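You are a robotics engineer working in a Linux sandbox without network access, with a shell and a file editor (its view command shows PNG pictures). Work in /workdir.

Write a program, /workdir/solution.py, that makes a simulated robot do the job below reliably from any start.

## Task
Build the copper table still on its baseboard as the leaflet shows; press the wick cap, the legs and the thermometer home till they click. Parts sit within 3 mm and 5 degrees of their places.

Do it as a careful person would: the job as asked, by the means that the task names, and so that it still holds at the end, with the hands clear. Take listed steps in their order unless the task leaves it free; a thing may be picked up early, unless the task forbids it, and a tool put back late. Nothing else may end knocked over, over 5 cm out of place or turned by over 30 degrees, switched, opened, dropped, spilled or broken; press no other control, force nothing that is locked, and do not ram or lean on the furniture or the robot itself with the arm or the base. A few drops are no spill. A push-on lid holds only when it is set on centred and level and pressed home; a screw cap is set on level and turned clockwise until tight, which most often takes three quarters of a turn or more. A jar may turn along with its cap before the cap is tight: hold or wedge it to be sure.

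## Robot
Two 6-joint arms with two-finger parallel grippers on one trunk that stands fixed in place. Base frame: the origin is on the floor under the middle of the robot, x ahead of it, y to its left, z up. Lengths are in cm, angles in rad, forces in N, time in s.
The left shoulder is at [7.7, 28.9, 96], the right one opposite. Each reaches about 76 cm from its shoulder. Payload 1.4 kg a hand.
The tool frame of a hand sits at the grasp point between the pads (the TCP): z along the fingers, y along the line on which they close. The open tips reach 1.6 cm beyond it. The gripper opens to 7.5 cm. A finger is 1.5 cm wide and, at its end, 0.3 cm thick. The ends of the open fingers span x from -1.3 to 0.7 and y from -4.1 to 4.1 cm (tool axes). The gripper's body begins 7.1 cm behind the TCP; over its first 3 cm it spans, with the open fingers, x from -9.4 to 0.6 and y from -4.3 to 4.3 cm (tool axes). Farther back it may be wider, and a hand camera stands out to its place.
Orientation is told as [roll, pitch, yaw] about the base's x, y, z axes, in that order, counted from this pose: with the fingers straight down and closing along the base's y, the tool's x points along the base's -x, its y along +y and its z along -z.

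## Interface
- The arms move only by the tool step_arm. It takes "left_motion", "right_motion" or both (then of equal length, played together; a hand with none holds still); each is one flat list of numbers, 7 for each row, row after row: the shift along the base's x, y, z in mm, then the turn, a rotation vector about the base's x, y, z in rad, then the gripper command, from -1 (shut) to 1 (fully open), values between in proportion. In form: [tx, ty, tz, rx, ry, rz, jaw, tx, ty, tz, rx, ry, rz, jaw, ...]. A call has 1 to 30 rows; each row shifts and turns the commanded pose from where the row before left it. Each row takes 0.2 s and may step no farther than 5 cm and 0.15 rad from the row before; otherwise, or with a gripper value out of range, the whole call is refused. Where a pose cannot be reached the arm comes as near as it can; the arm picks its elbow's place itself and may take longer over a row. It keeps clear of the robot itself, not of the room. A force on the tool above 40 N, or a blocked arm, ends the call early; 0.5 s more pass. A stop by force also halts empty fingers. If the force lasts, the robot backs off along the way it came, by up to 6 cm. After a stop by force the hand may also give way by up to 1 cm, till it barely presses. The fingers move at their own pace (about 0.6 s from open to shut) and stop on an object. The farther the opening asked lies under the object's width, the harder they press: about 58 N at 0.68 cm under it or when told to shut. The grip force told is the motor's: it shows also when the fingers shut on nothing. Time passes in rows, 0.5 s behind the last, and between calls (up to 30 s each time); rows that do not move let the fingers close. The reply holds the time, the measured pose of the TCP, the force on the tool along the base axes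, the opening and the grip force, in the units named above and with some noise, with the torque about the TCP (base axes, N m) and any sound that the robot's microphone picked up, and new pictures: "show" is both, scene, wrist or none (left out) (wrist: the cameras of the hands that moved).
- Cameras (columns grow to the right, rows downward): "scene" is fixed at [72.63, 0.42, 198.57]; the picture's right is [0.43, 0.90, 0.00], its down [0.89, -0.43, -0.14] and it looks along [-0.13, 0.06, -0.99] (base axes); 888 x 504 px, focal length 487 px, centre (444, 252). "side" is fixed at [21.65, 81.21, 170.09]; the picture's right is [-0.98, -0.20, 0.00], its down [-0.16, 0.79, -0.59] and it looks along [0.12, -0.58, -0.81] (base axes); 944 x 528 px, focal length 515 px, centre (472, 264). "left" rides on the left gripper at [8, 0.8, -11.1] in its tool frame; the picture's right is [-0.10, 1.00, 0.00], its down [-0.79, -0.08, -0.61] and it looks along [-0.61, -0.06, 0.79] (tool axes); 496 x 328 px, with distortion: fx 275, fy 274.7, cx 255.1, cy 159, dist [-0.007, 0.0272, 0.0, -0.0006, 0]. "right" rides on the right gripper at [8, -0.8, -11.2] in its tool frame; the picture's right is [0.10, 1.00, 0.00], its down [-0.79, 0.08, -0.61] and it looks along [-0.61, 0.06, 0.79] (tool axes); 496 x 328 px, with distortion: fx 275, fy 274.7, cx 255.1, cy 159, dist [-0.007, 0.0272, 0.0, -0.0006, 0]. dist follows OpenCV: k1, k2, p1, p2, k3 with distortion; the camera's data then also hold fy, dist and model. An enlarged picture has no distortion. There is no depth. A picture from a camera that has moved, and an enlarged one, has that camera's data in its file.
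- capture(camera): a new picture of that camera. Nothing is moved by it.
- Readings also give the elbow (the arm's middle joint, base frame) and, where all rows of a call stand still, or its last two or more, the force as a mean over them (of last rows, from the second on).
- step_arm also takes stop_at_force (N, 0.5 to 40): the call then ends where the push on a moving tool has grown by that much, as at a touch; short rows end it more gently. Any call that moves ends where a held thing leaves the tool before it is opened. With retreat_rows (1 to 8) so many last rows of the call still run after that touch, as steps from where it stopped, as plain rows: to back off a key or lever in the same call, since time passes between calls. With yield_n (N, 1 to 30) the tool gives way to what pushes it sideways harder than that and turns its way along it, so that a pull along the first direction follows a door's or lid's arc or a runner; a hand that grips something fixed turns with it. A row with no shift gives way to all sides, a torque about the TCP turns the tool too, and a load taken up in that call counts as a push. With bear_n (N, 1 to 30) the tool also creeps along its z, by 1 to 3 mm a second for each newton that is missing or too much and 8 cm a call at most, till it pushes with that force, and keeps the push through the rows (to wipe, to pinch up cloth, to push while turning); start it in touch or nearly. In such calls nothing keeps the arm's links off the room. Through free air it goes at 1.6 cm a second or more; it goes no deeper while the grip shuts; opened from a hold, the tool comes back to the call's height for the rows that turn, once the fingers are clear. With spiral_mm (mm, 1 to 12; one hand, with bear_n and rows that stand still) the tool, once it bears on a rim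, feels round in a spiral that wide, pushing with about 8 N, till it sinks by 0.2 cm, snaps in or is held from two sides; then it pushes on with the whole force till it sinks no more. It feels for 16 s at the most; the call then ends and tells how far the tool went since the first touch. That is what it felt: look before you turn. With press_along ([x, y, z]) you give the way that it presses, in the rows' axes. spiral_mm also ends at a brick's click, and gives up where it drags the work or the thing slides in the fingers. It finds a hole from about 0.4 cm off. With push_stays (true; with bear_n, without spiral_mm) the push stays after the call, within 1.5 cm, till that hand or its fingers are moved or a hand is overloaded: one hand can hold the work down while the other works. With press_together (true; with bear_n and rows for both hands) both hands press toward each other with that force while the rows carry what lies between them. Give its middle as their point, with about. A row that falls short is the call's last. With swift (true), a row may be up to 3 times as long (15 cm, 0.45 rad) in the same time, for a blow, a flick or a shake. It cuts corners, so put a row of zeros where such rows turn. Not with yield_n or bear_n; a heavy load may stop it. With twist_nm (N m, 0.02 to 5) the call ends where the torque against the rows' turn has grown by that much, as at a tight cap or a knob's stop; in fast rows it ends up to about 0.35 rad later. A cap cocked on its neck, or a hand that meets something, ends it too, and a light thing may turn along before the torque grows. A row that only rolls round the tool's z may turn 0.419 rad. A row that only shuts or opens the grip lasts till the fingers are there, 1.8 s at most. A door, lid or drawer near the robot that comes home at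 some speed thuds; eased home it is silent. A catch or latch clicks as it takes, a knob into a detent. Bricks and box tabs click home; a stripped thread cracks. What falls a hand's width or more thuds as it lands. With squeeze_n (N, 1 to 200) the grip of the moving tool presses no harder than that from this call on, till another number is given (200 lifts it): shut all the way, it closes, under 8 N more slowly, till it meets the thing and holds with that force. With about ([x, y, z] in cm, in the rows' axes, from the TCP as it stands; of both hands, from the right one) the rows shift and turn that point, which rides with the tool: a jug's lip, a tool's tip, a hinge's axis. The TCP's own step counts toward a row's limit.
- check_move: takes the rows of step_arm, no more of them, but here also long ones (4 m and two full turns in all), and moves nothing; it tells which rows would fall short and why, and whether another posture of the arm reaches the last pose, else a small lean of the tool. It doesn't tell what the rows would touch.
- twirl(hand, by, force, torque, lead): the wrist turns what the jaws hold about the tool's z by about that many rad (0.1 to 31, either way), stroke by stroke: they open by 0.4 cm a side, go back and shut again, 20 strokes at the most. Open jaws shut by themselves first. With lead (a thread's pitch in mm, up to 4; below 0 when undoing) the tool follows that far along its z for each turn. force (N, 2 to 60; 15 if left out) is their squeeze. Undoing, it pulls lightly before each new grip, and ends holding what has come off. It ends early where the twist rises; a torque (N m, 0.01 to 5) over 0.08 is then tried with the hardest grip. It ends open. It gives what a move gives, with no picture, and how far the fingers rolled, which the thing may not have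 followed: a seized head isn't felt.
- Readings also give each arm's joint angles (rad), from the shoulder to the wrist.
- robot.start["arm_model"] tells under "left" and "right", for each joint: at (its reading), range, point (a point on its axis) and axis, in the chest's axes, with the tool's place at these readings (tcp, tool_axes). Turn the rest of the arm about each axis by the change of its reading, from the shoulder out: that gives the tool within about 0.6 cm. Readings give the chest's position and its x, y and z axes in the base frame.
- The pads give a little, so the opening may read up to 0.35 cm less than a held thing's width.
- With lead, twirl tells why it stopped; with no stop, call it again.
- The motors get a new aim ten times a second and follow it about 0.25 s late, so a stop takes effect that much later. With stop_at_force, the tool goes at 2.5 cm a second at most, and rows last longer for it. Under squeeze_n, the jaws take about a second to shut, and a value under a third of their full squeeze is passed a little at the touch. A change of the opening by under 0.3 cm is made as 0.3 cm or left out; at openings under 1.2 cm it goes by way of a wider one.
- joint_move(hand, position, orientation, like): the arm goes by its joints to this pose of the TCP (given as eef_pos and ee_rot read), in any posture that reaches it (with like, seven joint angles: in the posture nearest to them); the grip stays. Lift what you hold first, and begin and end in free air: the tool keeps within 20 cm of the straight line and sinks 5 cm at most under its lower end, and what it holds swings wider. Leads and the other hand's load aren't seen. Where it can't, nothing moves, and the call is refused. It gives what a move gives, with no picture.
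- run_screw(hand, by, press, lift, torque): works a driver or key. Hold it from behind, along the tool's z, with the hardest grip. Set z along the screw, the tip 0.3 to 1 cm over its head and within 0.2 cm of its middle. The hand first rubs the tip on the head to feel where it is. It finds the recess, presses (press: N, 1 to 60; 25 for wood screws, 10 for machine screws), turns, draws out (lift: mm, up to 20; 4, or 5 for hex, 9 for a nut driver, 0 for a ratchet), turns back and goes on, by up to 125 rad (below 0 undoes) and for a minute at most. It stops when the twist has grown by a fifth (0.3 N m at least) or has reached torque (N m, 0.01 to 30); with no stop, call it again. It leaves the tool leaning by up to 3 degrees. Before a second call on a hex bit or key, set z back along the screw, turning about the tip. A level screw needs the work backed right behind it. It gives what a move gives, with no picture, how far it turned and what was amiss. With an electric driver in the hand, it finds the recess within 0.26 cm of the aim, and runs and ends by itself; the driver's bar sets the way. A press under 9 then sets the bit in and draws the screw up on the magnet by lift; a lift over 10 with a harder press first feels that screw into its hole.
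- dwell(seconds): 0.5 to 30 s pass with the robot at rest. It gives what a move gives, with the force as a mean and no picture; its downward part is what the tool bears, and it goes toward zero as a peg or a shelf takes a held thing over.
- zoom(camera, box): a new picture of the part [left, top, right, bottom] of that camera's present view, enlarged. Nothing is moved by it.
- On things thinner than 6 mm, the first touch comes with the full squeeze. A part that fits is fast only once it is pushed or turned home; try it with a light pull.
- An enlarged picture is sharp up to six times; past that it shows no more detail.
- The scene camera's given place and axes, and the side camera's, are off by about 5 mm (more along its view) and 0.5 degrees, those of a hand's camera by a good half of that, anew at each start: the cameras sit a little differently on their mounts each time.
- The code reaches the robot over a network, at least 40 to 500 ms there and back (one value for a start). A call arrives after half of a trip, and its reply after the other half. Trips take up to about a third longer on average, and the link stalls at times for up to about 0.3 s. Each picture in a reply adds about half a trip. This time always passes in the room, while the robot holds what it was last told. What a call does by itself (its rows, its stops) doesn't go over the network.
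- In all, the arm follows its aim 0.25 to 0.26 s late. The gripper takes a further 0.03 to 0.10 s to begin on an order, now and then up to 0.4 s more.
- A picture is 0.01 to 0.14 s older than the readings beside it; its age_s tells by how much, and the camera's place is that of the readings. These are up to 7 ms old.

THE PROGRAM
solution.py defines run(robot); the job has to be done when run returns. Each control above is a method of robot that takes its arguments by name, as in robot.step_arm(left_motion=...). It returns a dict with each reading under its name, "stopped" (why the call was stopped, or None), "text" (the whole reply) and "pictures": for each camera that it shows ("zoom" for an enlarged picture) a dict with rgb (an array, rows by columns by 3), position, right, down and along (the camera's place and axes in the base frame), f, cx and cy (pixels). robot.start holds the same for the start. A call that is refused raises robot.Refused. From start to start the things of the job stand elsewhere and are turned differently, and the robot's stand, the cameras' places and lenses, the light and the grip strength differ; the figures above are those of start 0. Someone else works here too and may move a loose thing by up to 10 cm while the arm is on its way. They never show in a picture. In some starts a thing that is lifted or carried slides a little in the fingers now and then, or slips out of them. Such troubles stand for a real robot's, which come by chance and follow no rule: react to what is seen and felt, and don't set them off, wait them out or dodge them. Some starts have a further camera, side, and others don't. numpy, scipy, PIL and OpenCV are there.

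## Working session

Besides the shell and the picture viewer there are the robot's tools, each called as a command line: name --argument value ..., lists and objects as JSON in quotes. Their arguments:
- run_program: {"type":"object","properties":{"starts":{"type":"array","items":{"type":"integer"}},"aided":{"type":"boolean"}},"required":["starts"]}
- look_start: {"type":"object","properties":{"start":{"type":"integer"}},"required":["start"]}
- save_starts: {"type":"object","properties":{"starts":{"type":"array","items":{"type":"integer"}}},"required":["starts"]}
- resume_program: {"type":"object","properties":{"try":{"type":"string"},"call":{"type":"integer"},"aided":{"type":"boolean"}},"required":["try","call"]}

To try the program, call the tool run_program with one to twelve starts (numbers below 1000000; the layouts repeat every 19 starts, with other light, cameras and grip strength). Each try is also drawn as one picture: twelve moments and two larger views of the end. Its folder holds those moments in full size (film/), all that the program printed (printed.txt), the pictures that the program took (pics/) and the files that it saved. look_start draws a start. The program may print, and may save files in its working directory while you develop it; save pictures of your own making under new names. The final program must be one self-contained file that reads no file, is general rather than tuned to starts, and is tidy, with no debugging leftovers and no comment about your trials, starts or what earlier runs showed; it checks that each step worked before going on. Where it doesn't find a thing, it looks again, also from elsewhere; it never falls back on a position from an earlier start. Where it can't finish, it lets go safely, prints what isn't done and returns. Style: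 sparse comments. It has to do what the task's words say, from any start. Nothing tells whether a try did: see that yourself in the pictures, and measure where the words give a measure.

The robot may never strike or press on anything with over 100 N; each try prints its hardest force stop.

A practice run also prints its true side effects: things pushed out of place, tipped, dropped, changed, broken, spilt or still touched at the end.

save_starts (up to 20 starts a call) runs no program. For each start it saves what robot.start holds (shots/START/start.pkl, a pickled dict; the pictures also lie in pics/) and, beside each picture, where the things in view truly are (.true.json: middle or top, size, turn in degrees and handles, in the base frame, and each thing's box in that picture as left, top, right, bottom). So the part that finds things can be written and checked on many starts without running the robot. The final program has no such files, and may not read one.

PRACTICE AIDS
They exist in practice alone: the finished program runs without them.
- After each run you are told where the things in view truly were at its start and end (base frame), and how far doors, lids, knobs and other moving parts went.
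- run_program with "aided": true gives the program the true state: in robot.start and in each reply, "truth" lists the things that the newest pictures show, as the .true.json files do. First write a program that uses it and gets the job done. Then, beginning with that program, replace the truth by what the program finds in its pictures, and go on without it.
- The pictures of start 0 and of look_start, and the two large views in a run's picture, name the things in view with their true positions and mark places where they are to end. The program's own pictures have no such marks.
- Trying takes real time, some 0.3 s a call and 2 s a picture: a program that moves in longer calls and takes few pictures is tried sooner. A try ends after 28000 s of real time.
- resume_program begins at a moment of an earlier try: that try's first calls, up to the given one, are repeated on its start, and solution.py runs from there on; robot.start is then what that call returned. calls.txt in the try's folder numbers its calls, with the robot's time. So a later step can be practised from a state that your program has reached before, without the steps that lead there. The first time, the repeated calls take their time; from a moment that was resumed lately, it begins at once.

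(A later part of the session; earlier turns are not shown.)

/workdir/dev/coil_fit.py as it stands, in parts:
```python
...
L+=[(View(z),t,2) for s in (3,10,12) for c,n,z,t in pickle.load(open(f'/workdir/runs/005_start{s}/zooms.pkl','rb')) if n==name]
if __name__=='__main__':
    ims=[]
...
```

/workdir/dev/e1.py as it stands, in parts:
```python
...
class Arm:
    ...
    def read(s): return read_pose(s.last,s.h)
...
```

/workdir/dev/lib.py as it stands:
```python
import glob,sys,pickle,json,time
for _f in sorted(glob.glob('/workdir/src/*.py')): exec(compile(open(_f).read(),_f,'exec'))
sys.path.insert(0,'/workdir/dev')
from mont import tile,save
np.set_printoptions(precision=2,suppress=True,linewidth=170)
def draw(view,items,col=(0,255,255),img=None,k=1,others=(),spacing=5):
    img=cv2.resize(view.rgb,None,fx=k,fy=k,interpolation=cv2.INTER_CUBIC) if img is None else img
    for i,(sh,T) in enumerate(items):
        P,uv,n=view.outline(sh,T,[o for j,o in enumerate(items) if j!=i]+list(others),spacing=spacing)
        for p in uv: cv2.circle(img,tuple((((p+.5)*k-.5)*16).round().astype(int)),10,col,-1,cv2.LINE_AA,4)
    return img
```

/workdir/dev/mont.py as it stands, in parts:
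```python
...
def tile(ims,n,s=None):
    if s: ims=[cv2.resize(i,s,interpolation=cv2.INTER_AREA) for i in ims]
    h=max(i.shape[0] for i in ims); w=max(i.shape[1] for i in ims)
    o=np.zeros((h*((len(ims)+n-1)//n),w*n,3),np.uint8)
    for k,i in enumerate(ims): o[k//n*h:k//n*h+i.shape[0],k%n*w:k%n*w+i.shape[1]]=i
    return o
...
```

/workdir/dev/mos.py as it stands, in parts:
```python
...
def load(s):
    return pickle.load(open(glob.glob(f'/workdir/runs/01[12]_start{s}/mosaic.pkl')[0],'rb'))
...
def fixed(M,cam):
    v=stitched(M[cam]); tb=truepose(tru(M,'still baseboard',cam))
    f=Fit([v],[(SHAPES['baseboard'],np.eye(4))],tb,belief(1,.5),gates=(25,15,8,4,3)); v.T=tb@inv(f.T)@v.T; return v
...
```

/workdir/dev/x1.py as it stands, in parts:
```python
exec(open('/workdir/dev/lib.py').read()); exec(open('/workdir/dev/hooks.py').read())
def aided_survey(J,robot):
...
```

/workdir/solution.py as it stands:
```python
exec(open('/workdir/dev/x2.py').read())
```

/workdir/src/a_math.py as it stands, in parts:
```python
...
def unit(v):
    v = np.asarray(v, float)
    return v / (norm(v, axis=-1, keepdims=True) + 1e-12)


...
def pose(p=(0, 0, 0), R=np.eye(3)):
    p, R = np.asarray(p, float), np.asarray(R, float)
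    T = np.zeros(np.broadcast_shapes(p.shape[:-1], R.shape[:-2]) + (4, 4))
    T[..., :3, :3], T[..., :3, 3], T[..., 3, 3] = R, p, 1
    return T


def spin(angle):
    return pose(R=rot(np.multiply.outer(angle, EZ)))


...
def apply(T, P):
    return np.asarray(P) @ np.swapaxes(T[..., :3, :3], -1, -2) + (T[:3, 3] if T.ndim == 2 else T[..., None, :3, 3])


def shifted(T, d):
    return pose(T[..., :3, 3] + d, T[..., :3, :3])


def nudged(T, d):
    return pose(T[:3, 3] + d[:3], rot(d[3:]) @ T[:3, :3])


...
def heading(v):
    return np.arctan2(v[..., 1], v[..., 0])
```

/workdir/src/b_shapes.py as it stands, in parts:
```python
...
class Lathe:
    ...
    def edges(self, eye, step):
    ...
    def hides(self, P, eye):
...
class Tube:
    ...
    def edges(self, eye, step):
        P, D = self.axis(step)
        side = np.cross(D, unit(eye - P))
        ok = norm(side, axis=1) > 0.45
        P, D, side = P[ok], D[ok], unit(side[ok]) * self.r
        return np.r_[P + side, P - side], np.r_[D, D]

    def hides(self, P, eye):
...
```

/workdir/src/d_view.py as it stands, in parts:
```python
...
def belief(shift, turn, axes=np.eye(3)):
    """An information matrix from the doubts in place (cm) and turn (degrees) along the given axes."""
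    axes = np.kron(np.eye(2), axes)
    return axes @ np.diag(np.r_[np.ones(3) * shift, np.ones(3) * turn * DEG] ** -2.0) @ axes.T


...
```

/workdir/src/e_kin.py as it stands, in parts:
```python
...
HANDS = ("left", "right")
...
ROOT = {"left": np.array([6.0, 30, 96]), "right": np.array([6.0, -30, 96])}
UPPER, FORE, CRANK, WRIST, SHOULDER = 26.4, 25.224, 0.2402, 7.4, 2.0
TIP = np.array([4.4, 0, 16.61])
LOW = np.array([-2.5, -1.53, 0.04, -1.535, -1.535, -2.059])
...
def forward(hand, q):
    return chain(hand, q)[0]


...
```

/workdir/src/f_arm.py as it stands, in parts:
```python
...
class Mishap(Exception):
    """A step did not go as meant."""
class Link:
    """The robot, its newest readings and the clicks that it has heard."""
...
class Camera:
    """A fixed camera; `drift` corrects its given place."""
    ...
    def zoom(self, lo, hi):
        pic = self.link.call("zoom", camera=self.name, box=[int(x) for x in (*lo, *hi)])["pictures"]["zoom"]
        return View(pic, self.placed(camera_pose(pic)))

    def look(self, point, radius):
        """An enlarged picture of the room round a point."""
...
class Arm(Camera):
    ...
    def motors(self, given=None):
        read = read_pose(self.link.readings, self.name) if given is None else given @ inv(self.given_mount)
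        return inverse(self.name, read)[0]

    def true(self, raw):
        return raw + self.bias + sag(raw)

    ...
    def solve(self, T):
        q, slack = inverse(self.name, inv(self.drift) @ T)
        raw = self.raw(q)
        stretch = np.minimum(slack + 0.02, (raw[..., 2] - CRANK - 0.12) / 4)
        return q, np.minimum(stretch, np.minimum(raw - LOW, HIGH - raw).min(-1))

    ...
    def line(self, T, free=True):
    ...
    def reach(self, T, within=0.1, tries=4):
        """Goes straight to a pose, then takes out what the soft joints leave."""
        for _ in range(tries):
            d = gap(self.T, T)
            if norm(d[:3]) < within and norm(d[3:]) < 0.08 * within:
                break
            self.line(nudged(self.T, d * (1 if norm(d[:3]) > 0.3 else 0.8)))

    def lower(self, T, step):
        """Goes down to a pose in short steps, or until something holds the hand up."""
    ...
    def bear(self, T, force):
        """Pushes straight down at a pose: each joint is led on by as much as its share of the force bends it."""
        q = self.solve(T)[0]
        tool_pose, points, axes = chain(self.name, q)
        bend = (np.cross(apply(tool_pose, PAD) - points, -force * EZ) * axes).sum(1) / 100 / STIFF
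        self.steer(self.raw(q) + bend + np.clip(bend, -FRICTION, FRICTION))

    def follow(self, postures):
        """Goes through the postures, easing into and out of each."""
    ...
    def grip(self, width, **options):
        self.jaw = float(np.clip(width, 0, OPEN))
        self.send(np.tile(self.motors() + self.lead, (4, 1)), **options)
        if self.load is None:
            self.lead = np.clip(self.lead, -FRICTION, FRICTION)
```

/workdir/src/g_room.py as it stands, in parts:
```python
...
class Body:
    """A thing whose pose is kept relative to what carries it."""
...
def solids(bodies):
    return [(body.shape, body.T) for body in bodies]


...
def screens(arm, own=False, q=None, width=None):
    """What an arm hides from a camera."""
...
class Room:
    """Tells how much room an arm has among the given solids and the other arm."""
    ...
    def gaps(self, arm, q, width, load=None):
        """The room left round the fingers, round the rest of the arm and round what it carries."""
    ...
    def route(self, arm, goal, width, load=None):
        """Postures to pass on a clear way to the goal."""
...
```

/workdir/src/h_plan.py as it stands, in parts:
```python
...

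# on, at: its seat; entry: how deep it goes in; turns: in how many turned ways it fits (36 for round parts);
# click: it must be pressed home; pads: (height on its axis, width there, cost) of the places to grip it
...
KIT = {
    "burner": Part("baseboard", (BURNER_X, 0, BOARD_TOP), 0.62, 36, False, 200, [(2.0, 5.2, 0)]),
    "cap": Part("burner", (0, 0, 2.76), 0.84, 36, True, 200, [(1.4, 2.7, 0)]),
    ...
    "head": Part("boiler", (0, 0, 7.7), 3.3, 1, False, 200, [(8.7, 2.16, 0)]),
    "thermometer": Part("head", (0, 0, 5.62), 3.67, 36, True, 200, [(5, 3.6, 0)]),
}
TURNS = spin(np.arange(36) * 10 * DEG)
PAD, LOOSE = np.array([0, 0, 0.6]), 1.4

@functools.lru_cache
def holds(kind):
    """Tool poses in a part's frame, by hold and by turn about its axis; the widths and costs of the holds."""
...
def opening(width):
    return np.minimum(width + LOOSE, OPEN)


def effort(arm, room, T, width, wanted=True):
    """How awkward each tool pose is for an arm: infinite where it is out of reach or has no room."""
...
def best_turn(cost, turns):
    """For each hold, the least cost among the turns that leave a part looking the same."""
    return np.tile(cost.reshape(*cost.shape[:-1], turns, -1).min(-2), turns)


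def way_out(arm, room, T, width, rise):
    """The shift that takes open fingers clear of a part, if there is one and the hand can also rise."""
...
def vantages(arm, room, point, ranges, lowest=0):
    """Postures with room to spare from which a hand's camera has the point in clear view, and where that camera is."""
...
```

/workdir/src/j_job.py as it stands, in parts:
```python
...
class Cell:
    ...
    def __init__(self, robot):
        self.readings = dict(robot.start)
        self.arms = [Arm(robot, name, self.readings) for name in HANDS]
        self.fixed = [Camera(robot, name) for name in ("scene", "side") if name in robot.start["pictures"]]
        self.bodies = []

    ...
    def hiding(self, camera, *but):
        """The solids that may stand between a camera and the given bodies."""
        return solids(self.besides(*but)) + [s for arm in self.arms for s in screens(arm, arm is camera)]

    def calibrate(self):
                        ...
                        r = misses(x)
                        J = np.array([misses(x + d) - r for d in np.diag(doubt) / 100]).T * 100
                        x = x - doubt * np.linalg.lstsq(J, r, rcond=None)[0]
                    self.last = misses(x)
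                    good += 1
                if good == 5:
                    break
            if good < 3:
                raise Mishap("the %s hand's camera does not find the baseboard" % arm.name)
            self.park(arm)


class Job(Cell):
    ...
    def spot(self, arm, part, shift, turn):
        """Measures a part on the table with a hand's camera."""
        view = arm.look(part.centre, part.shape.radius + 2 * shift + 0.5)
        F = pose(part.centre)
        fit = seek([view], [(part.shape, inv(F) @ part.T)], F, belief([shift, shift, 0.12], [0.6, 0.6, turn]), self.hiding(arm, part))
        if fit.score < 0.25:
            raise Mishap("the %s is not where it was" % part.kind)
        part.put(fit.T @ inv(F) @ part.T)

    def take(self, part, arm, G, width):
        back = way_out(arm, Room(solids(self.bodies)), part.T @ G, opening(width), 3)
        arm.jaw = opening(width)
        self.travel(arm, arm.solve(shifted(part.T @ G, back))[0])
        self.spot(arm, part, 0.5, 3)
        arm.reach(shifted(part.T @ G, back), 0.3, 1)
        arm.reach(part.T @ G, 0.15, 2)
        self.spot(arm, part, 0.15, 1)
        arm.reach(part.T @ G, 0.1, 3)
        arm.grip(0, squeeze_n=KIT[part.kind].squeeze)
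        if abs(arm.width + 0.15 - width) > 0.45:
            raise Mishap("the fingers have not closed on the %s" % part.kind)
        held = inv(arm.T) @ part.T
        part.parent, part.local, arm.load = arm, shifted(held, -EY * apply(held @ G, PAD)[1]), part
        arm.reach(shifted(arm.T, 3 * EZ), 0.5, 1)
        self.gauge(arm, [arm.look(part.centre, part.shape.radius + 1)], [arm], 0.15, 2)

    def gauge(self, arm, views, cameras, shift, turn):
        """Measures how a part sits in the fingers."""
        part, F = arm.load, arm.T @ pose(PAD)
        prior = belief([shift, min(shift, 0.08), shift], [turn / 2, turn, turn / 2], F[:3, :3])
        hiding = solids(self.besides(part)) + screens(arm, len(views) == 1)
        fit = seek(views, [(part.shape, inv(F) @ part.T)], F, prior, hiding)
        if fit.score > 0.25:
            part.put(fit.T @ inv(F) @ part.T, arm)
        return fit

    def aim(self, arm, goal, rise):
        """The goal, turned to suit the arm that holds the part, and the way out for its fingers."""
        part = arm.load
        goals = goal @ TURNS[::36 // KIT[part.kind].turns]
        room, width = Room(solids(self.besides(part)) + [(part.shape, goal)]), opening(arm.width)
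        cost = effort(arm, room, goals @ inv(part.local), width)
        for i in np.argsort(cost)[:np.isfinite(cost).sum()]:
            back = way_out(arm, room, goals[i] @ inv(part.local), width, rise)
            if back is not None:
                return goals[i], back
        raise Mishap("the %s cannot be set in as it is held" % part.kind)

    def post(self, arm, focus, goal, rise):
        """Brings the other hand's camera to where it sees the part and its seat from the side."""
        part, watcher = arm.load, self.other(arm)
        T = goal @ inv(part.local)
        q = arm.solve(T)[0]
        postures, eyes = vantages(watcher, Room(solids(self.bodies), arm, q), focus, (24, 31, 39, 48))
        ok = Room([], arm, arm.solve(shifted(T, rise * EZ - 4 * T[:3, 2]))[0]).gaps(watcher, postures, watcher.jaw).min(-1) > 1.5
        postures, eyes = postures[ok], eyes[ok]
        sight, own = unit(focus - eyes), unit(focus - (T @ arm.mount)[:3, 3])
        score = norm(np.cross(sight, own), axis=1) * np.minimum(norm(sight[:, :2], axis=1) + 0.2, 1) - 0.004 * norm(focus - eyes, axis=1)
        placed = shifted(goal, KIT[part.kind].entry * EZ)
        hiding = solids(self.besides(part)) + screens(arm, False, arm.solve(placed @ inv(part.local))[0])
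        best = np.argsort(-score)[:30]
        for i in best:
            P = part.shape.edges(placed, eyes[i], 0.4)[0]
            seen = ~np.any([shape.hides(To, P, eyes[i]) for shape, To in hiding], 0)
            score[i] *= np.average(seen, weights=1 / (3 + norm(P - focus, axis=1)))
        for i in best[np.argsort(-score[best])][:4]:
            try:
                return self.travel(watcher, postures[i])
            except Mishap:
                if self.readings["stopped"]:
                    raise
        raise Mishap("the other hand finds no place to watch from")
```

```bash
cd /workdir && python3 - <<'E'
s=open('src/e_kin.py').read()
s=s.replace("TIP = np.array([4.4, 0, 16.61])","TIP, PAD = np.array([4.4, 0, 16.61]), np.array([0, 0, 0.6])")
open('src/e_kin.py','w').write(s)
s=open('src/h_plan.py').read()
a=s.index('# on, at: its seat'); b=s.index('@functools.lru_cache')
s=s[:a]+'''# on, at: its seat; gates: the heights over the seat at which it enters something; turns: in how many turned
# ways it fits (36 for round parts); pads: (height on its axis, width there, cost) of the places to grip it
Part = collections.namedtuple("Part", "on at gates turns click squeeze pads")
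KIT = {
    "burner": Part("baseboard", (BURNER_X, 0, BOARD_TOP), [0.62], 36, False, 200, [(2.0, 5.2, 0)]),
    "cap": Part("burner", (0, 0, 2.76), [0.84], 36, True, 200, [(1.4, 2.7, 0)]),
    "leg": Part("baseboard", (BURNER_X, 0, BOARD_TOP), [1.41], 36, True, 200, [(5, 1, 0), (6.5, 1, 0.1), (8, 1, 0.3)]),
    "ring": Part("baseboard", (BURNER_X, 0, BOARD_TOP + 9), [1.0], 3, False, 200, [(0.45, 2.3, 0)]),
    "boiler": Part("ring", (0, 0, -2.25), [2.55], 36, False, 200, [(8.15, 5, 0)]),
    "sieve": Part("boiler", (0, 0, 5.38), [3.42], 36, False, 200, [(5.1, 1.27, 0)]),
    "glass": Part("baseboard", (GLASS_X, 0, BOARD_TOP), [0.52], 36, False, 25, [(3.4, 3.8, 0)]),
    "cooler": Part("baseboard", (PEDESTAL_X, 0, 8.03), [0.84], 1, False, 200, [(5, 5.74, 0), (6.6, 5.74, 0.1)]),
    "coil": Part("cooler", (0, 0, 0.3), [7.5, 5, 1.6], 36, False, 200, [(9, 1.88, 0), (4.8, 5.3, 2), (0.9, 0.56, 3)]),
    "head": Part("boiler", (0, 0, 7.7), [3.3, 1.1], 1, False, 200, [(8.7, 2.16, 0)]),
    "thermometer": Part("head", (0, 0, 5.62), [3.67], 36, True, 200, [(5, 3.6, 0)]),
}
TURNS = spin(np.arange(36) * 10 * DEG)
LOOSE = 1.4


'''+s[b:]
open('src/h_plan.py','w').write(s)
E
cat > src/i_cell.py <<'E'

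# ---------------------------------------------------------------- the two arms at the table

PARK = np.array([1.45, -0.25, 1.95, 1.3, 0, 0])


class Cell:
    def __init__(self, robot):
        self.link = Link(robot)
        self.arms = [Arm(self.link, name) for name in HANDS]
        self.fixed = [Camera(self.link, name) for name in ("scene", "side") if name in robot.start["pictures"]]
        self.bodies = []

    def other(self, arm):
        return self.arms[arm is self.arms[0]]

    def named(self, kind):
        return next((body for body in self.bodies if body.kind == kind), None)

    def besides(self, *bodies):
        return [body for body in self.bodies if body not in bodies]

    def hiding(self, camera, *but):
        """The solids that may stand between a camera and the given bodies."""
        return solids(self.besides(*but)) + [s for arm in self.arms for s in screens(arm, arm is camera)]

    def travel(self, arm, q):
        room = Room(solids(self.besides(arm.load)), self.other(arm))
        if arm.load:
            way = room.route(arm, q, arm.width, (arm.load.shape, arm.load.local))
        else:
            way = room.route(arm, q, arm.jaw)
        arm.follow(way)

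    def park(self, *arms):
        for arm in arms or self.arms:
            q = PARK * [np.sign(ROOT[arm.name][1]), 1, 1, 1, 1, 1]
            if np.abs(q - arm.q).max() > 0.15:
                self.travel(arm, q)
            arm.drift = arm.stand

    def calibrate(self):
        """Looks at the baseboard from several sides and works out the offsets of the arms and of their stand."""
        board, sights, x = self.named("baseboard"), [], np.zeros(30)
        first, middle = [body.T for body in self.bodies], pose(board.T[:3, 3])
        doubt = np.r_[np.tile(np.r_[np.array([1, 1, 1, 3, 3, 3]) * DEG, np.full(3, 0.3), np.full(3, 0.3 * DEG)], 2),
                      1.5, 1.5, 0.7, 0.5 * DEG, DEG, 2 * DEG]

        def misses(x):
            level = np.array([0, 0, 1, 1, 1, 0])
            stand, table = (nudged(middle, x[24:] * mask) @ inv(middle) for mask in (level, 1 - level))
            for arm, own in zip(self.arms, x[:24].reshape(2, 12)):
                arm.bias, arm.mount, arm.stand, arm.drift = own[:6], nudged(arm.given_mount, own[6:]), stand, stand
            for body, T in zip(self.bodies, first):
                body.put(table @ T)
            out = [W @ gap(T @ inv(stand @ forward(arm.name, arm.true(raw)) @ arm.mount) @ board.T @ inv(L), seen)
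                   for arm, raw, T, L, seen, W in sights]
            return np.r_[np.ravel([r / (1 + r @ r / 30) ** 0.25 for r in out]), x / doubt]

        for arm in self.arms:
            postures, eyes = vantages(arm, Room(solids(self.bodies), self.other(arm)), board.centre, (25, 33, 42), TABLE + 16)
            apart, good = 0.02 * eyes[:, 2] - norm(postures[:, 4:], axis=1), 0
            for i in range(9):
                q = postures[np.argmax(apart)]
                apart = np.minimum(apart if i else np.inf, norm((postures - q) * [1.5, 1.5, 1.5, 1, 1, 0.6], axis=1))
                self.travel(arm, q)
                view = arm.zoom((70, 0), (426, 235))
                F, wide = pose(view.eye), 3.5 if good == 0 else 2 if good < 3 else 0.8
                along, L = unit(board.centre - view.eye), inv(F) @ board.T
                guesses = [nudged(F, np.r_[along * a, along * b * DEG] * wide) for a in (-0.5, 0, 0.5) for b in (-1.4, -0.7, 0, 0.7, 1.4)]
                fit = seek([view], [(board.shape, L)], F, belief(0.6 * wide, wide), self.hiding(arm, board), guesses)
                if fit.score > 0.35 and fit.count > 150:
                    spread = np.linalg.inv(fit.info + belief(9, 30)) + np.linalg.inv(belief(0.06, 0.08))
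                    sights.append((arm, arm.motors() + arm.loose, view.T, L, fit.T, np.linalg.cholesky(np.linalg.inv(spread)).T))
                    for _ in range(3):
                        r = misses(x)
                        J = np.array([misses(x + d) - r for d in np.diag(doubt) / 100]).T * 100
                        x = x - doubt * np.linalg.lstsq(J, r, rcond=None)[0]
                    misses(x)
                    good += 1
                if good == 6:
                    break
            if good < 3:
                raise Mishap("the %s hand's camera does not find the baseboard" % arm.name)
            self.park(arm)
        return np.mean(misses(x) ** 2)
E
cat > src/k_job.py <<'E'

# ---------------------------------------------------------------- the job

class Job(Cell):
    def still(self, *but):
        board = self.named("baseboard")
        return [b for b in self.besides(*but) if b is board or isinstance(b.parent, Body)]

    def options(self, part, T, room, wanted=(True, True)):
        G, widths, _ = holds(part.kind)
        return np.array([effort(arm, room, T @ G, opening(widths)[:, None], w) for arm, w in zip(self.arms, wanted)])

    def room(self, part, T):
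        return Room(solids(self.besides(part)) + [(part.shape, T)])

    def choose(self, part, start, goal, rise):
        """The cost, arm, hold and width that take a part from one pose to another."""
        (G, widths, costs), turns = holds(part.kind), KIT[part.kind].turns
        here, there = self.room(part, start), self.room(part, goal)
        pick = self.options(part, start, here, np.isfinite(best_turn(self.options(part, goal, None), turns)))
        put = self.options(part, goal, there, np.isfinite(best_turn(pick, turns)))
        for _ in range(60):
            total = pick + best_turn(put, turns) + costs[:, None]
            a, h, t = np.unravel_index(np.argmin(total), total.shape)
            if np.isinf(total[a, h, t]):
                break
            same = np.arange(t, t + 36, 36 // turns) % 36
            u, arm, width = same[np.argmin(put[a, h, same])], self.arms[a], opening(widths[h])
            if way_out(arm, here, start @ G[h, t], width, 3) is None:
                pick[a, h, t] = np.inf
            elif way_out(arm, there, goal @ G[h, u], width, rise) is None:
                put[a, h, u] = np.inf
            else:
                return Plan(total[a, h, t], arm, G[h, t], widths[h])
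        return Plan(np.inf, None, None, None)

    def free_places(self, part):
        """Poses in which a part can be set down: lying as it does now, between the other things."""
        others = np.concatenate([apply(b.T, b.shape.points) for b in self.besides(part)])[:, :2]
        flat = shifted(part.T, -part.centre * [1, 1, 0])
        radius = norm(apply(flat, part.shape.points)[:, :2], axis=1).max()
        spots = np.reshape(np.mgrid[20:75:3.0, -55:56:3.0], (2, -1)).T
        spots = spots[(spots @ self.table[:, :2].T + self.table[:, 2]).max(1) < -radius]
        clear = cKDTree(others).query(spots)[0] - radius
        spots, clear = spots[clear > 1.5], clear[clear > 1.5]
        yaws = [0] if KIT[part.kind].turns == 36 and flat[2, 2] > 0.95 else np.arange(12) * 30 * DEG
        places = np.array([pose([*p, 0]) @ spin(yaw) @ flat for p in spots for yaw in yaws]).reshape(-1, 4, 4)
        return places, np.repeat(0.25 * np.maximum(5 - clear, 0), len(yaws))

    def detour(self, part, goal, rise):
        """The best way to the goal with a new grip on the table between: its cost, the first plan and that place."""
        (G, _, costs), turns = holds(part.kind), KIT[part.kind].turns
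        places, rough = self.free_places(part)
        ends = self.options(part, part.T, self.room(part, part.T)), self.options(part, goal, self.room(part, goal))
        upright = (np.abs((part.T @ G)[..., 2, 1]) < 0.1) & ((part.T @ G)[..., 2, 2] < -0.5)
        for end in ends:
            known = np.where(upright, best_turn(end, turns) + costs[:, None], np.inf)
            least = np.full(len(places), np.inf)
            for arm, cost in zip(self.arms, known):
                ok = np.isfinite(cost)
                for hold, c in list(zip(G[ok], cost[ok]))[::ok.sum() // 150 + 1]:
                    least = np.minimum(least, c + effort(arm, None, places @ hold, 0))
            rough = rough + least
        best = (np.inf, None, None)
        for _ in range(12):
            if not np.isfinite(rough).any() or rough.min() + 0.5 > best[0]:
                break
            T = places[np.argmin(rough)]
            rough = rough + 1.5 * (norm(places[:, :3, 3] - T[:3, 3], axis=1) < 7) * (places[:, :3, 2] @ T[:3, 2] > 0.8)
            first = self.choose(part, part.T, T, 3)
            if first.arm:
                best = min(best, (first.cost + self.choose(part, T, goal, rise).cost, first, T), key=lambda way: way[0])
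        return best

    def spot(self, arm, part, shift, turn):
        """Measures a part that stands or lies with a hand's camera."""
        view = arm.look(part.centre, part.shape.radius + 2 * shift + 0.5)
        F = pose(part.centre)
        fit = seek([view], [(part.shape, inv(F) @ part.T)], F, doubt_at_rest(part.T, shift, turn), self.hiding(arm, part))
        if fit.score < 0.25:
            raise Mishap("the %s is not where it was" % part.kind)
        part.put(fit.T @ inv(F) @ part.T)

    def take(self, part, plan):
        arm, G, width = plan[1:]
        back = way_out(arm, Room(solids(self.bodies)), part.T @ G, opening(width), 3)
        arm.jaw = opening(width)
        self.travel(arm, arm.solve(shifted(part.T @ G, back))[0])
        self.spot(arm, part, 0.5, 3)
        arm.reach(shifted(part.T @ G, back), 0.3, 1)
        arm.reach(part.T @ G, 0.15, 2)
        self.spot(arm, part, 0.15, 1)
        arm.reach(part.T @ G, 0.1, 3)
        arm.grip(0, squeeze_n=KIT[part.kind].squeeze)
        if abs(arm.width + 0.15 - width) > 0.45:
            raise Mishap("the fingers have not closed on the %s" % part.kind)
        held = inv(arm.T) @ part.T
        part.parent, part.local, arm.load = arm, shifted(held, -EY * apply(held @ G, PAD)[1]), part
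        arm.reach(shifted(arm.T, 3 * EZ), 0.5, 2)
        self.gauge(arm, [arm.look(part.centre, part.shape.radius + 1)], 0.15, 2)

    def gauge(self, arm, views, shift, turn):
        """Measures how a part sits in the fingers."""
        part, F = arm.load, arm.T @ pose(PAD)
        prior = belief([shift, min(shift, 0.1), shift], [turn / 2, turn, turn / 2], F[:3, :3])
        fit = seek(views, [(part.shape, inv(F) @ part.T)], F, prior, solids(self.besides(part)) + screens(arm, len(views) == 1))
        if fit.score > 0.25:
            part.put(fit.T @ inv(F) @ part.T, arm)
        return fit.score > 0.25

    def register(self, camera, focus, radius, *but):
        """A picture of the room round a point, with the camera's place corrected by what it sees of the still."""
        view, F, still = camera.look(focus, radius), pose(focus), self.still(*but)
        group = sorted([(b.shape, inv(F) @ b.T) for b in still], key=lambda g: norm(apply(g[1], g[0].centre)))
        fit = seek([view], group, F, belief(0.2, 0.3), self.hiding(camera, *still))
        if fit.score < 0.25:
            raise Mishap("the still is not where it was")
        camera.drift, view.T = F @ inv(fit.T) @ camera.drift, F @ inv(fit.T) @ view.T
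        return view

    def measure(self, arm, watcher, goal, wide=False):
        """The shift and turn that would take the part in the hand to the goal."""
        part = arm.load
        focus, radius = part.centre - EZ, part.shape.radius + (4 if wide else 2)
        views = [self.register(camera, focus, radius) for camera in (arm, watcher)]
        if not self.gauge(arm, views, *((0.3, 3) if wide else (0.15, 1.5))):
            raise Mishap("the %s is not seen in the fingers" % part.kind)
        return gap(part.T, goal)

    def aim(self, arm, goal, rise):
        """The goal, turned to suit the arm that holds the part, and the way out for its fingers."""
        part = arm.load
        goals = goal @ TURNS[::36 // KIT[part.kind].turns]
        room, width = self.room(part, goal), opening(arm.width)
        cost = effort(arm, room, goals @ inv(part.local), width)
        for i in np.argsort(cost)[:np.isfinite(cost).sum()]:
            back = way_out(arm, room, goals[i] @ inv(part.local), width, rise)
            if back is not None:
                return goals[i], back
        raise Mishap("the %s cannot be set in as it is held" % part.kind)

    def post(self, arm, goal, rise):
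        """Brings the other hand's camera to where it sees the part and its seat from the side."""
        part, watcher = arm.load, self.other(arm)
        T, placed = goal @ inv(part.local), shifted(goal, KIT[part.kind].gates[0] * EZ)
        q, focus = arm.solve(T)[0], placed[:3, 3] + 0.5 * EZ
        postures, eyes = vantages(watcher, Room(solids(self.bodies), arm, q), focus, (24, 31, 39, 48))
        ok = Room([], arm, arm.solve(shifted(T, rise * EZ - 4 * T[:3, 2]))[0]).gaps(watcher, postures, watcher.jaw).min(-1) > 1.5
        postures, eyes = postures[ok], eyes[ok]
        sight, own = unit(focus - eyes), unit(focus - (T @ arm.mount)[:3, 3])
        score = norm(np.cross(sight, own), axis=1) * np.minimum(norm(sight[:, :2], axis=1) + 0.2, 1) - 0.004 * norm(focus - eyes, axis=1)
        hiding = solids(self.besides(part)) + screens(arm, False, arm.solve(placed @ inv(part.local))[0])
        best = np.argsort(-score)[:30]
        for i in best:
            P = part.shape.edges(placed, eyes[i], 0.4)[0]
            seen = ~np.any([shape.hides(To, P, eyes[i]) for shape, To in hiding], 0)
            score[i] *= np.average(seen, weights=1 / (3 + norm(P - focus, axis=1)))
        room = Room(solids(self.bodies), arm)
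        for i in best[np.argsort(-score[best])][:4]:
            try:
                way = room.route(watcher, postures[i], watcher.jaw)
            except Mishap:
                continue
            watcher.follow(way)
            return watcher
        return self.fixed[-1]

    def enter(self, arm, watcher, goal):
        """Lines the part up over each opening and lowers it; tells whether it went into the last."""
        part, gates = arm.load, KIT[arm.load.kind].gates
        for gate in gates:
            over = shifted(goal, (gate + 0.3) * EZ)
            if not arm.lower(over @ inv(part.local), 0.7):
                return False
            for i in range(5):
                d = self.measure(arm, watcher, over)
                if i == 4 or norm(d[:2]) < 0.05 and norm(d[3:5]) < DEG and d[2] < 0.25:
                    break
                arm.reach(over @ inv(part.local), 0.04, 3)
        arm.lower(goal @ inv(part.local), 0.35)
        return -self.measure(arm, watcher, goal)[2] < gates[-1] - 0.18

    def press(self, arm, goal):
        """Bears on the part, and harder until it clicks if it is one that does; tells whether it is home."""
        part, clicks = arm.load, self.link.clicks
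        kit, T = KIT[part.kind], shifted(goal, EZ * (part.T[2, 3] - goal[2, 3]) / 2) @ inv(part.local)
        for force in range(4, 33, 4) if kit.click else (3,):
            arm.bear(T, force)
            if self.link.clicks > clicks:
                break
        arm.bear(T, 0)
        return self.link.clicks > clicks or not kit.click

    def release(self, arm, back, parent=None):
        part, width = arm.load, opening(arm.width)
        arm.line(arm.T)
        part.put(part.T, parent)
        arm.load = None
        arm.grip(width)
        arm.reach(shifted(arm.T, back), 0.5, 1)

    def set_down(self, arm, place):
        part = arm.load
        place, back = self.aim(arm, place, 3)
        self.travel(arm, arm.solve(shifted(place, 2.5 * EZ) @ inv(part.local))[0])
        self.gauge(arm, [arm.look(part.centre, part.shape.radius + 1)], 0.3, 3)
        arm.reach(shifted(place, 0.8 * EZ) @ inv(part.local), 0.15, 2)
        arm.lower(shifted(place, -0.5 * EZ) @ inv(part.local), 0.35)
        self.release(arm, back)
        part.put(shifted(place, (part.T - place)[:3, 3] * [1, 1, 0]))
        self.spot(arm, part, 0.4, 4)

    def fetch(self, part, goal):
        """Takes a part in a hold that suits its seat, by way of another place on the table if need be."""
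        rise = KIT[part.kind].gates[0] + 1.5
        for _ in range(3):
            plan = self.choose(part, part.T, goal, rise)
            cost, first, place = self.detour(part, goal, rise) if plan.cost > 3 else (np.inf, None, None)
            if cost + 0.5 > plan.cost or not first:
                break
            self.take(part, first)
            self.set_down(first.arm, place)
            self.park()
        if not plan.arm:
            raise Mishap("neither hand can bring the %s to its place" % part.kind)
        self.take(part, plan)

    def seat(self, arm, goal):
        part, kit = arm.load, KIT[arm.load.kind]
        rise = kit.gates[0] + 1.5
        goal, back = self.aim(arm, goal, rise)
        self.travel(arm, arm.solve(shifted(goal, rise * EZ) @ inv(part.local))[0])
        watcher = self.post(arm, goal, rise)
        self.measure(arm, watcher, goal, True)
        for _ in range(5):
            arm.reach(shifted(goal, (rise - 0.5) * EZ) @ inv(part.local), 0.1, 2)
            if self.enter(arm, watcher, goal):
                break
        else:
            raise Mishap("the %s does not go in" % part.kind)
        home = self.press(arm, goal)
        self.measure(arm, watcher, goal)
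        self.release(arm, back, self.named(kit.on))
        views = [self.register(camera, part.centre, part.shape.radius + 2, part) for camera in (arm, watcher)]
        F = pose(part.centre)
        fit = seek(views, [(part.shape, inv(F) @ part.T)], F, belief(0.3, 3), solids(self.besides(part)) + screens(arm, True))
        part.put(fit.T @ inv(F) @ part.T, part.parent)
        self.park(self.other(arm), arm)
        return home, gap(goal, part.T)
E
git -C /workdir init -q 2>/dev/null; mv src/j_job.py dev/j_job_old.py
cat >> src/h_plan.py <<'E'


def doubt_at_rest(T, shift, turn):
    """The belief in the pose of a part that stands, or lies and may have rolled."""
    if abs(T[2, 2]) > 0.9:
        return belief([shift, shift, 0.12], [0.6, 0.6, turn])
    return belief([shift, shift, 0.15], [6 * turn, 2, turn], rot(heading(T[:3, 2]) * EZ))
E
sed -i 's/^TURNS = spin/Plan = collections.namedtuple("Plan", "cost arm hold width")\nTURNS = spin/' src/h_plan.py
cat > dev/hooks.py <<'E'
# development wrapper: logging, overlays, checkpoints
import os,types,traceback
LOG=open('log.txt','w'); T0=time.time(); CALLS=[0]; NOW=[0]; REC=[]
def log(*a):
    print('[%d %.0fs]'%(CALLS[0],NOW[0]),*[np.round(x,2) if isinstance(x,(float,np.ndarray,np.floating)) else x for x in a],file=LOG,flush=True)
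def g6(d): return np.r_[np.round(d[:3]*10,1),np.round(d[3:]/DEG,1)]
class Spy:
    def __init__(s,robot): s.r=robot; s.start=robot.start; s.Refused=robot.Refused; s.truth={}
    def __getattr__(s,n):
        def f(**k):
            r=getattr(s.r,n)(**k); CALLS[0]+=1; NOW[0]=r.get('t',NOW[0])
            extra=[l for l in r['text'].split('\n') if not l.startswith(('t:','left_','right_','chest','truth','left joints allow','right joints allow','stops so far'))]
            if n=='step_arm':
                if r['stopped'] or extra: log('   step |',r['stopped'],' / '.join(extra)[:200])
            elif any('heard' in l for l in extra): log('   heard in',n,extra)
            return r
        return f
_seek=seek; SHOTS=[0]; DRAW=[True]
def seek(views,group,T,prior,others=(),guesses=None):
    f=_seek(views,group,T,prior,others,guesses); who=sys._getframe(1).f_code.co_name
    SHOTS[0]+=1; name=[k for k,s in SHAPES.items() if s is group[0][0]][0]
    log('    seek#%d'%SHOTS[0],who,name,'score %.2f n %d strain %.1f'%(f.score,f.count,f.strain),g6(gap(T,f.T)))
    if DRAW[0]:
        os.makedirs('fits',exist_ok=True)
        ims=[draw(v,[(s,f.T@L) for s,L in group],others=others,spacing=7) for v in views]
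        cv2.imwrite('fits/%03d.jpg'%SHOTS[0],tile(ims,len(ims))[...,::-1],[1,85])
    return f
def after(cls,name,say):
    old=getattr(cls,name)
    def new(self,*a,**k):
        try: r=old(self,*a,**k)
        except Mishap as e: log('  !!',name,e); raise
        say(self,r,*a,**k); return r
    setattr(cls,name,new)
def _bear(s,r,T,F):
    R=s.link.readings; h=s.name; log('   bear',F,'dev',g6(gap(T@pose(PAD),s.T@pose(PAD))),'F',R[h+'_contact_force'],R[h+'_torque'],'lean %.0f'%np.degrees(np.arccos(-T[2,2])))
    REC.append(dict(tag='bear',F=F,hand=h,raw=s.motors(),lead=s.lead.copy(),force=R[h+'_contact_force'],torque=R[h+'_torque'],kind=s.load and s.load.kind))
after(Arm,'bear',_bear)
after(Arm,'lower',lambda s,r,T,step: log('   lower',r,g6(gap(T@pose(PAD),s.T@pose(PAD)))))
_send=Arm.send
def send(s,aims,**k):
    a=dict(tag='send',who=sys._getframe(2).f_code.co_name+'/'+sys._getframe(3).f_code.co_name,hand=s.name,raw0=s.motors(),lead0=s.lead.copy(),aims=np.array(aims)); REC.append(a); _send(s,aims,**k); a['raw1']=s.motors()
Arm.send=send
after(Job,'measure',lambda s,r,*a: log('   measure',g6(-r)))
after(Job,'enter',lambda s,r,*a: log('  enter',r))
after(Job,'press',lambda s,r,*a: log('  press',r))
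after(Job,'post',lambda s,r,*a: log('  post',r.name))
after(Job,'calibrate',lambda s,r: log('CAL',r,g6(gap(np.eye(4),s.arms[0].stand))[3:],[list(np.round(a.bias/DEG,1)) for a in s.arms][0][:0],*[np.r_[a.bias/DEG] for a in s.arms]))
after(Job,'choose',lambda s,r,p,*a: log('  choose',p.kind,'%.2f'%r.cost,*(r.arm and (r.arm.name,'lean %.0f'%np.degrees(np.arccos(-r.hold[2,2])),'z %.1f'%apply(r.hold,PAD)[2]) or ())))
after(Job,'detour',lambda s,r,p,*a: log('  detour',r[0],r[1] and r[2][:3,3]))
after(Job,'take',lambda s,r,p,plan: log('  took',p.kind,'w',plan.arm.width,'local',g6(gap(pose(PAD),p.local@plan.hold@pose(PAD)))))
after(Job,'seat',lambda s,r,*a: log('SEATED',r[0],g6(r[1])))
NAMES={'still baseboard':'baseboard','spirit burner':'burner','wick cap':'cap','stand leg':'leg','stand ring':'ring','copper boiler':'boiler','herb sieve':'sieve','receiving glass':'glass','copper cooler':'cooler','copper coil':'coil','onion head':'head','dial thermometer':'thermometer','ring rest':'rest','drilled parts block':'block','leaflet':'leaflet'}
def from_truth(t):
    k=NAMES[t['name']]; T=pose([*t['centre'][:2],t['foot_top_z'][0]],rot(EZ*t['yaw']*DEG))
    return k,T@pose({'head':[-4.85,0,0],'cooler':[-1.9,0,0],'leaflet':[0,-9.65,0]}.get(k,[0,0,0]))
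E
cat > dev/x3.py <<'E'
exec(open('/workdir/dev/lib.py').read()); exec(open('/workdir/dev/hooks.py').read())
def aided_survey(J,robot):
    for arm in J.arms: arm.follow([PARK*[np.sign(ROOT[arm.name][1]),1,1,1,1,1]])
    for t in robot.capture(camera='scene')['truth']:
        if t['name'] not in NAMES: continue
        k,T=from_truth(t)
        if k in('coil','thermometer'):
            v=J.fixed[0].look(np.array(t['centre']),9); sh=SHAPES[k]; F=pose(t['centre']); best=None
            for roll in (range(0,360,90) if k=='coil' else [0]):
                L=pose(R=rot(EY*np.pi/2))@spin(roll*DEG)@pose(-sh.centre)
                f=seek([v],[(sh,L)],F,belief([.7,.7,.1],[2,2,200]),guesses=[F@spin(a*DEG) for a in range(0,360,10)])
                f=seek([v],[(sh,inv(F)@f.T@L)],F,doubt_at_rest(f.T@L,.3,5)); f.P=f.T@inv(F)@(f0 if 0 else F)
                best=max([best or (0,None),(f.score,None)],key=lambda x:x[0])
        if k in('rest','block','leaflet'): continue
        J.bodies.append(Body(k,T))
E
cat > dev/x3.py <<'E'
exec(open('/workdir/dev/lib.py').read()); exec(open('/workdir/dev/hooks.py').read())
def aided_survey(J,robot):
    for arm in J.arms: arm.follow([PARK*[np.sign(ROOT[arm.name][1]),1,1,1,1,1]])
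    for t in robot.capture(camera='scene')['truth']:
        if t['name'] not in NAMES: continue
        k,T=from_truth(t)
        if k in('coil','thermometer'):
            v=J.fixed[0].look(np.array(t['centre']),9); sh=SHAPES[k]; F=pose(t['centre']); res=[]
            for roll in (range(0,360,90) if k=='coil' else [0]):
                L=pose(R=rot(EY*np.pi/2))@spin(roll*DEG)@pose(-sh.centre)
                T=seek([v],[(sh,L)],F,belief([.7,.7,.1],[2,2,200]),guesses=[F@spin(a*DEG) for a in range(0,360,10)]).T@L
                C=pose(apply(T,sh.centre)); f=seek([v],[(sh,inv(C)@T)],C,doubt_at_rest(T,.3,5)); res.append((f.score,f.T@inv(C)@T))
            T=max(res,key=lambda r:r[0])[1]; T=shifted(T,(np.array(t['centre'])-apply(T,sh.centre))*(.7,.7,1))
        if k in('rest','block','leaflet'): continue
        J.bodies.append(Body(k,T))
        if k=='ring': J.bodies.append(Body('rest',T@pose([0,0,-1.8],rot(EZ*-20*DEG))))
    legs=[b for b in J.bodies if b.kind=='leg']
    J.bodies.append(Body('block',legs[1].T@pose([5.75,0,-.6])))
    J.table=ConvexHull(np.concatenate([apply(b.T,b.shape.points)[:,:2] for b in J.bodies])).equations
def run(robot):
    robot=Spy(robot); J=Job(robot); aided_survey(J,robot)
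    try:
        J.calibrate(); legs=[b for b in J.bodies if b.kind=='leg']
        for k in KIT:
            for part,off in (zip(legs,THIRDS) if k=='leg' else [(J.named(k),(0,0))]):
                log('STEP',k); kit=KIT[k]; on=J.named(kit.on); B=J.named('baseboard').T
                goal=pose(apply(on.T,kit.at),B[:3,:3])@pose(np.r_[off,0])
                J.fetch(part,goal); J.seat(part.parent,goal)
    except Exception: log(traceback.format_exc())
    pickle.dump(REC,open('rec.pkl','wb'))
E
echo "exec(open('/workdir/dev/x3.py').read())" > solution.py
cat > dev/fake.py <<'E'
# dry check of planner pieces without the simulator
exec(open('/workdir/dev/mos.py').read()); import os; os.chdir('/tmp'); exec(open('/workdir/dev/hooks.py').read())
class R:
    def __init__(s,n): s.start=pickle.load(open(f'/workdir/shots/{n}/start.pkl','rb'))
def world(n):
    J=Job(R(3)); M=load(n)
    for t in M['scenetruth']:
        if t['name'] not in NAMES: continue
        k,T=from_truth(t)
        if k in('coil','thermometer'): T=pose(t['centre'],rot(EZ*2)@rot(EY*np.pi/2))@pose(-SHAPES[k].centre)
        J.bodies.append(Body(k,T))
    J.table=ConvexHull(np.concatenate([apply(b.T,b.shape.points)[:,:2] for b in J.bodies])).equations
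    return J
if __name__=='__main__':
  for n in map(int,sys.argv[1:]):
    J=world(n); legs=[b for b in J.bodies if b.kind=='leg']
    for k in KIT:
        for part,off in (zip(legs,THIRDS) if k=='leg' else [(J.named(k),(0,0))]):
            kit=KIT[k]; on=J.named(kit.on); B=J.named('baseboard').T; goal=pose(apply(on.T,kit.at),B[:3,:3])@pose(np.r_[off,0]); t=time.time()
            r=J.choose(part,part.T,goal,kit.gates[0]+1.5); d=J.detour(part,goal,kit.gates[0]+1.5) if r.cost>3 else None
            print(n,k,'%.2f'%r.cost,r.arm and (r.arm.name,int(np.degrees(np.arccos(-r.hold[2,2])))),d and (round(d[0],2),d[1] and d[2][:3,3]),'%.1fs'%(time.time()-t))
            part.put(goal,on)
E
python3 dev/fake.py 22 34
```

```text
22 burner 0.28 ('left', 15) None 0.3s
22 cap inf None (inf, None) 0.4s
22 leg 1.07 ('right', 64) None 0.1s
22 leg 0.77 ('right', 48) None 0.1s
22 leg 0.34 ('right', 31) None 0.2s
22 ring 0.10 ('left', 23) None 0.2s
22 boiler 0.07 ('left', 23) None 0.1s
22 sieve 0.11 ('left', 23) None 0.1s
22 glass 0.22 ('right', 23) None 0.2s
22 cooler 0.86 ('right', 40) None 0.1s
22 coil 0.50 ('right', 72) None 0.1s
22 head 0.79 ('left', 55) None 0.1s
22 thermometer inf None (inf, None) 0.4s
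34 burner 0.26 ('left', 15) None 0.3s
34 cap 1.68 ('left', 0) None 0.1s
34 leg 0.28 ('right', 31) None 0.2s
34 leg 0.26 ('right', 23) None 0.2s
34 leg 0.06 ('right', 15) None 0.3s
34 ring 0.12 ('left', 15) None 0.3s
34 boiler 0.08 ('left', 15) None 0.1s
34 sieve 0.08 ('left', 23) None 0.1s
34 glass 0.21 ('right', 16) None 0.2s
34 cooler 0.45 ('right', 8) None 0.1s
34 coil 2.37 ('right', 84) None 0.1s
34 head 0.34 ('right', 39) None 0.0s
34 thermometer 0.27 ('right', 84) None 0.1s
```

```bash
cd /workdir && cat > dev/t.py <<'E'
import sys; sys.argv=sys.argv[:1]
exec(open('/workdir/dev/fake.py').read())
J=world(22)
for b in J.bodies: print(b.kind,b.centre,end='; ')
B=J.named('baseboard').T; J.named('burner').put(B@pose(KIT['burner'].at)); p=J.named('cap'); goal=J.named('burner').T@pose(KIT['cap'].at)
print()
for T in (p.T,goal):
    o=J.options(p,T,J.room(p,T)); print(o.min(2))
print(len(J.free_places(p)[0]))
E
python3 dev/t.py
```

```text
baseboard [53.    5.   78.53]; burner [38.  13.6 75.8]; ring [52.1  38.6  75.95]; boiler [36.1 46.4 78.4]; sieve [33.  25.6 76.8]; head [ 45.9  -27.23  78.69]; glass [36.7 -1.6 76.3]; cooler [ 34.23 -20.58  77.9 ]; coil [ 72.3 -36.8  76.6]; cap [66.8  8.2 75.3]; leg [ 56.4  -21.8   79.55]; leg [ 56.5  -25.3   79.55]; leg [ 56.6  -28.8   79.55]; thermometer [65.4 -2.  75.8]; 
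[[inf inf inf inf inf inf inf inf inf inf inf inf inf inf inf inf]
 [inf inf inf inf inf inf inf inf inf inf inf inf inf inf inf inf]]
[[1.19 1.08 0.83 0.68 1.08 0.74 0.78 0.82 0.8  0.71 0.57 0.54  inf  inf  inf  inf]
 [ inf  inf  inf  inf  inf  inf  inf  inf 1.45 0.78 0.67 0.62  inf  inf  inf  inf]]
126
```

```bash
cd /workdir && python3 dev/fake.py $(seq 19 37) | awk '$3=="inf" || $3>1.6' | cut -c1-110
```

```text
19 thermometer inf None (inf, None) 0.3s
20 cap 1.82 ('left', 23) None 0.1s
20 thermometer inf None (inf, None) 0.2s
21 thermometer 3.25 ('right', 72) (np.float64(2.03), array([33.59, 10.24, 75.8 ])) 0.5s
22 cap inf None (inf, None) 0.2s
22 thermometer inf None (inf, None) 0.3s
23 cap 2.14 ('right', 31) None 0.1s
24 cap 1.76 ('left', 0) None 0.2s<string>:49: RuntimeWarning: invalid value encountered in arccos
/workdir/dev/fake.py:21: RuntimeWarning: invalid value encountered in arccos
  print(n,k,'%.2f'%r.cost,r.arm and (r.arm.name,int(np.degrees(np.arccos(-r.hold[2,2])))),d and (round(d[0],2),d[1] and d[2][:3,3]),'%.1fs'%(time.time()-t))
Traceback (most recent call last):
  File "/workdir/dev/fake.py", line 21, in <module>
    print(n,k,'%.2f'%r.cost,r.arm and (r.arm.name,int(np.degrees(np.arccos(-r.hold[2,2])))),d and (round(d[0],2),d[1] and d[2][:3,3]),'%.1fs'%(time.time()-t))
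                                                  ~~~^^^^^^^^^^^^^^^^^^^^^^^^^^^^^^^^^^^^^
ValueError: cannot convert float NaN to integer
```

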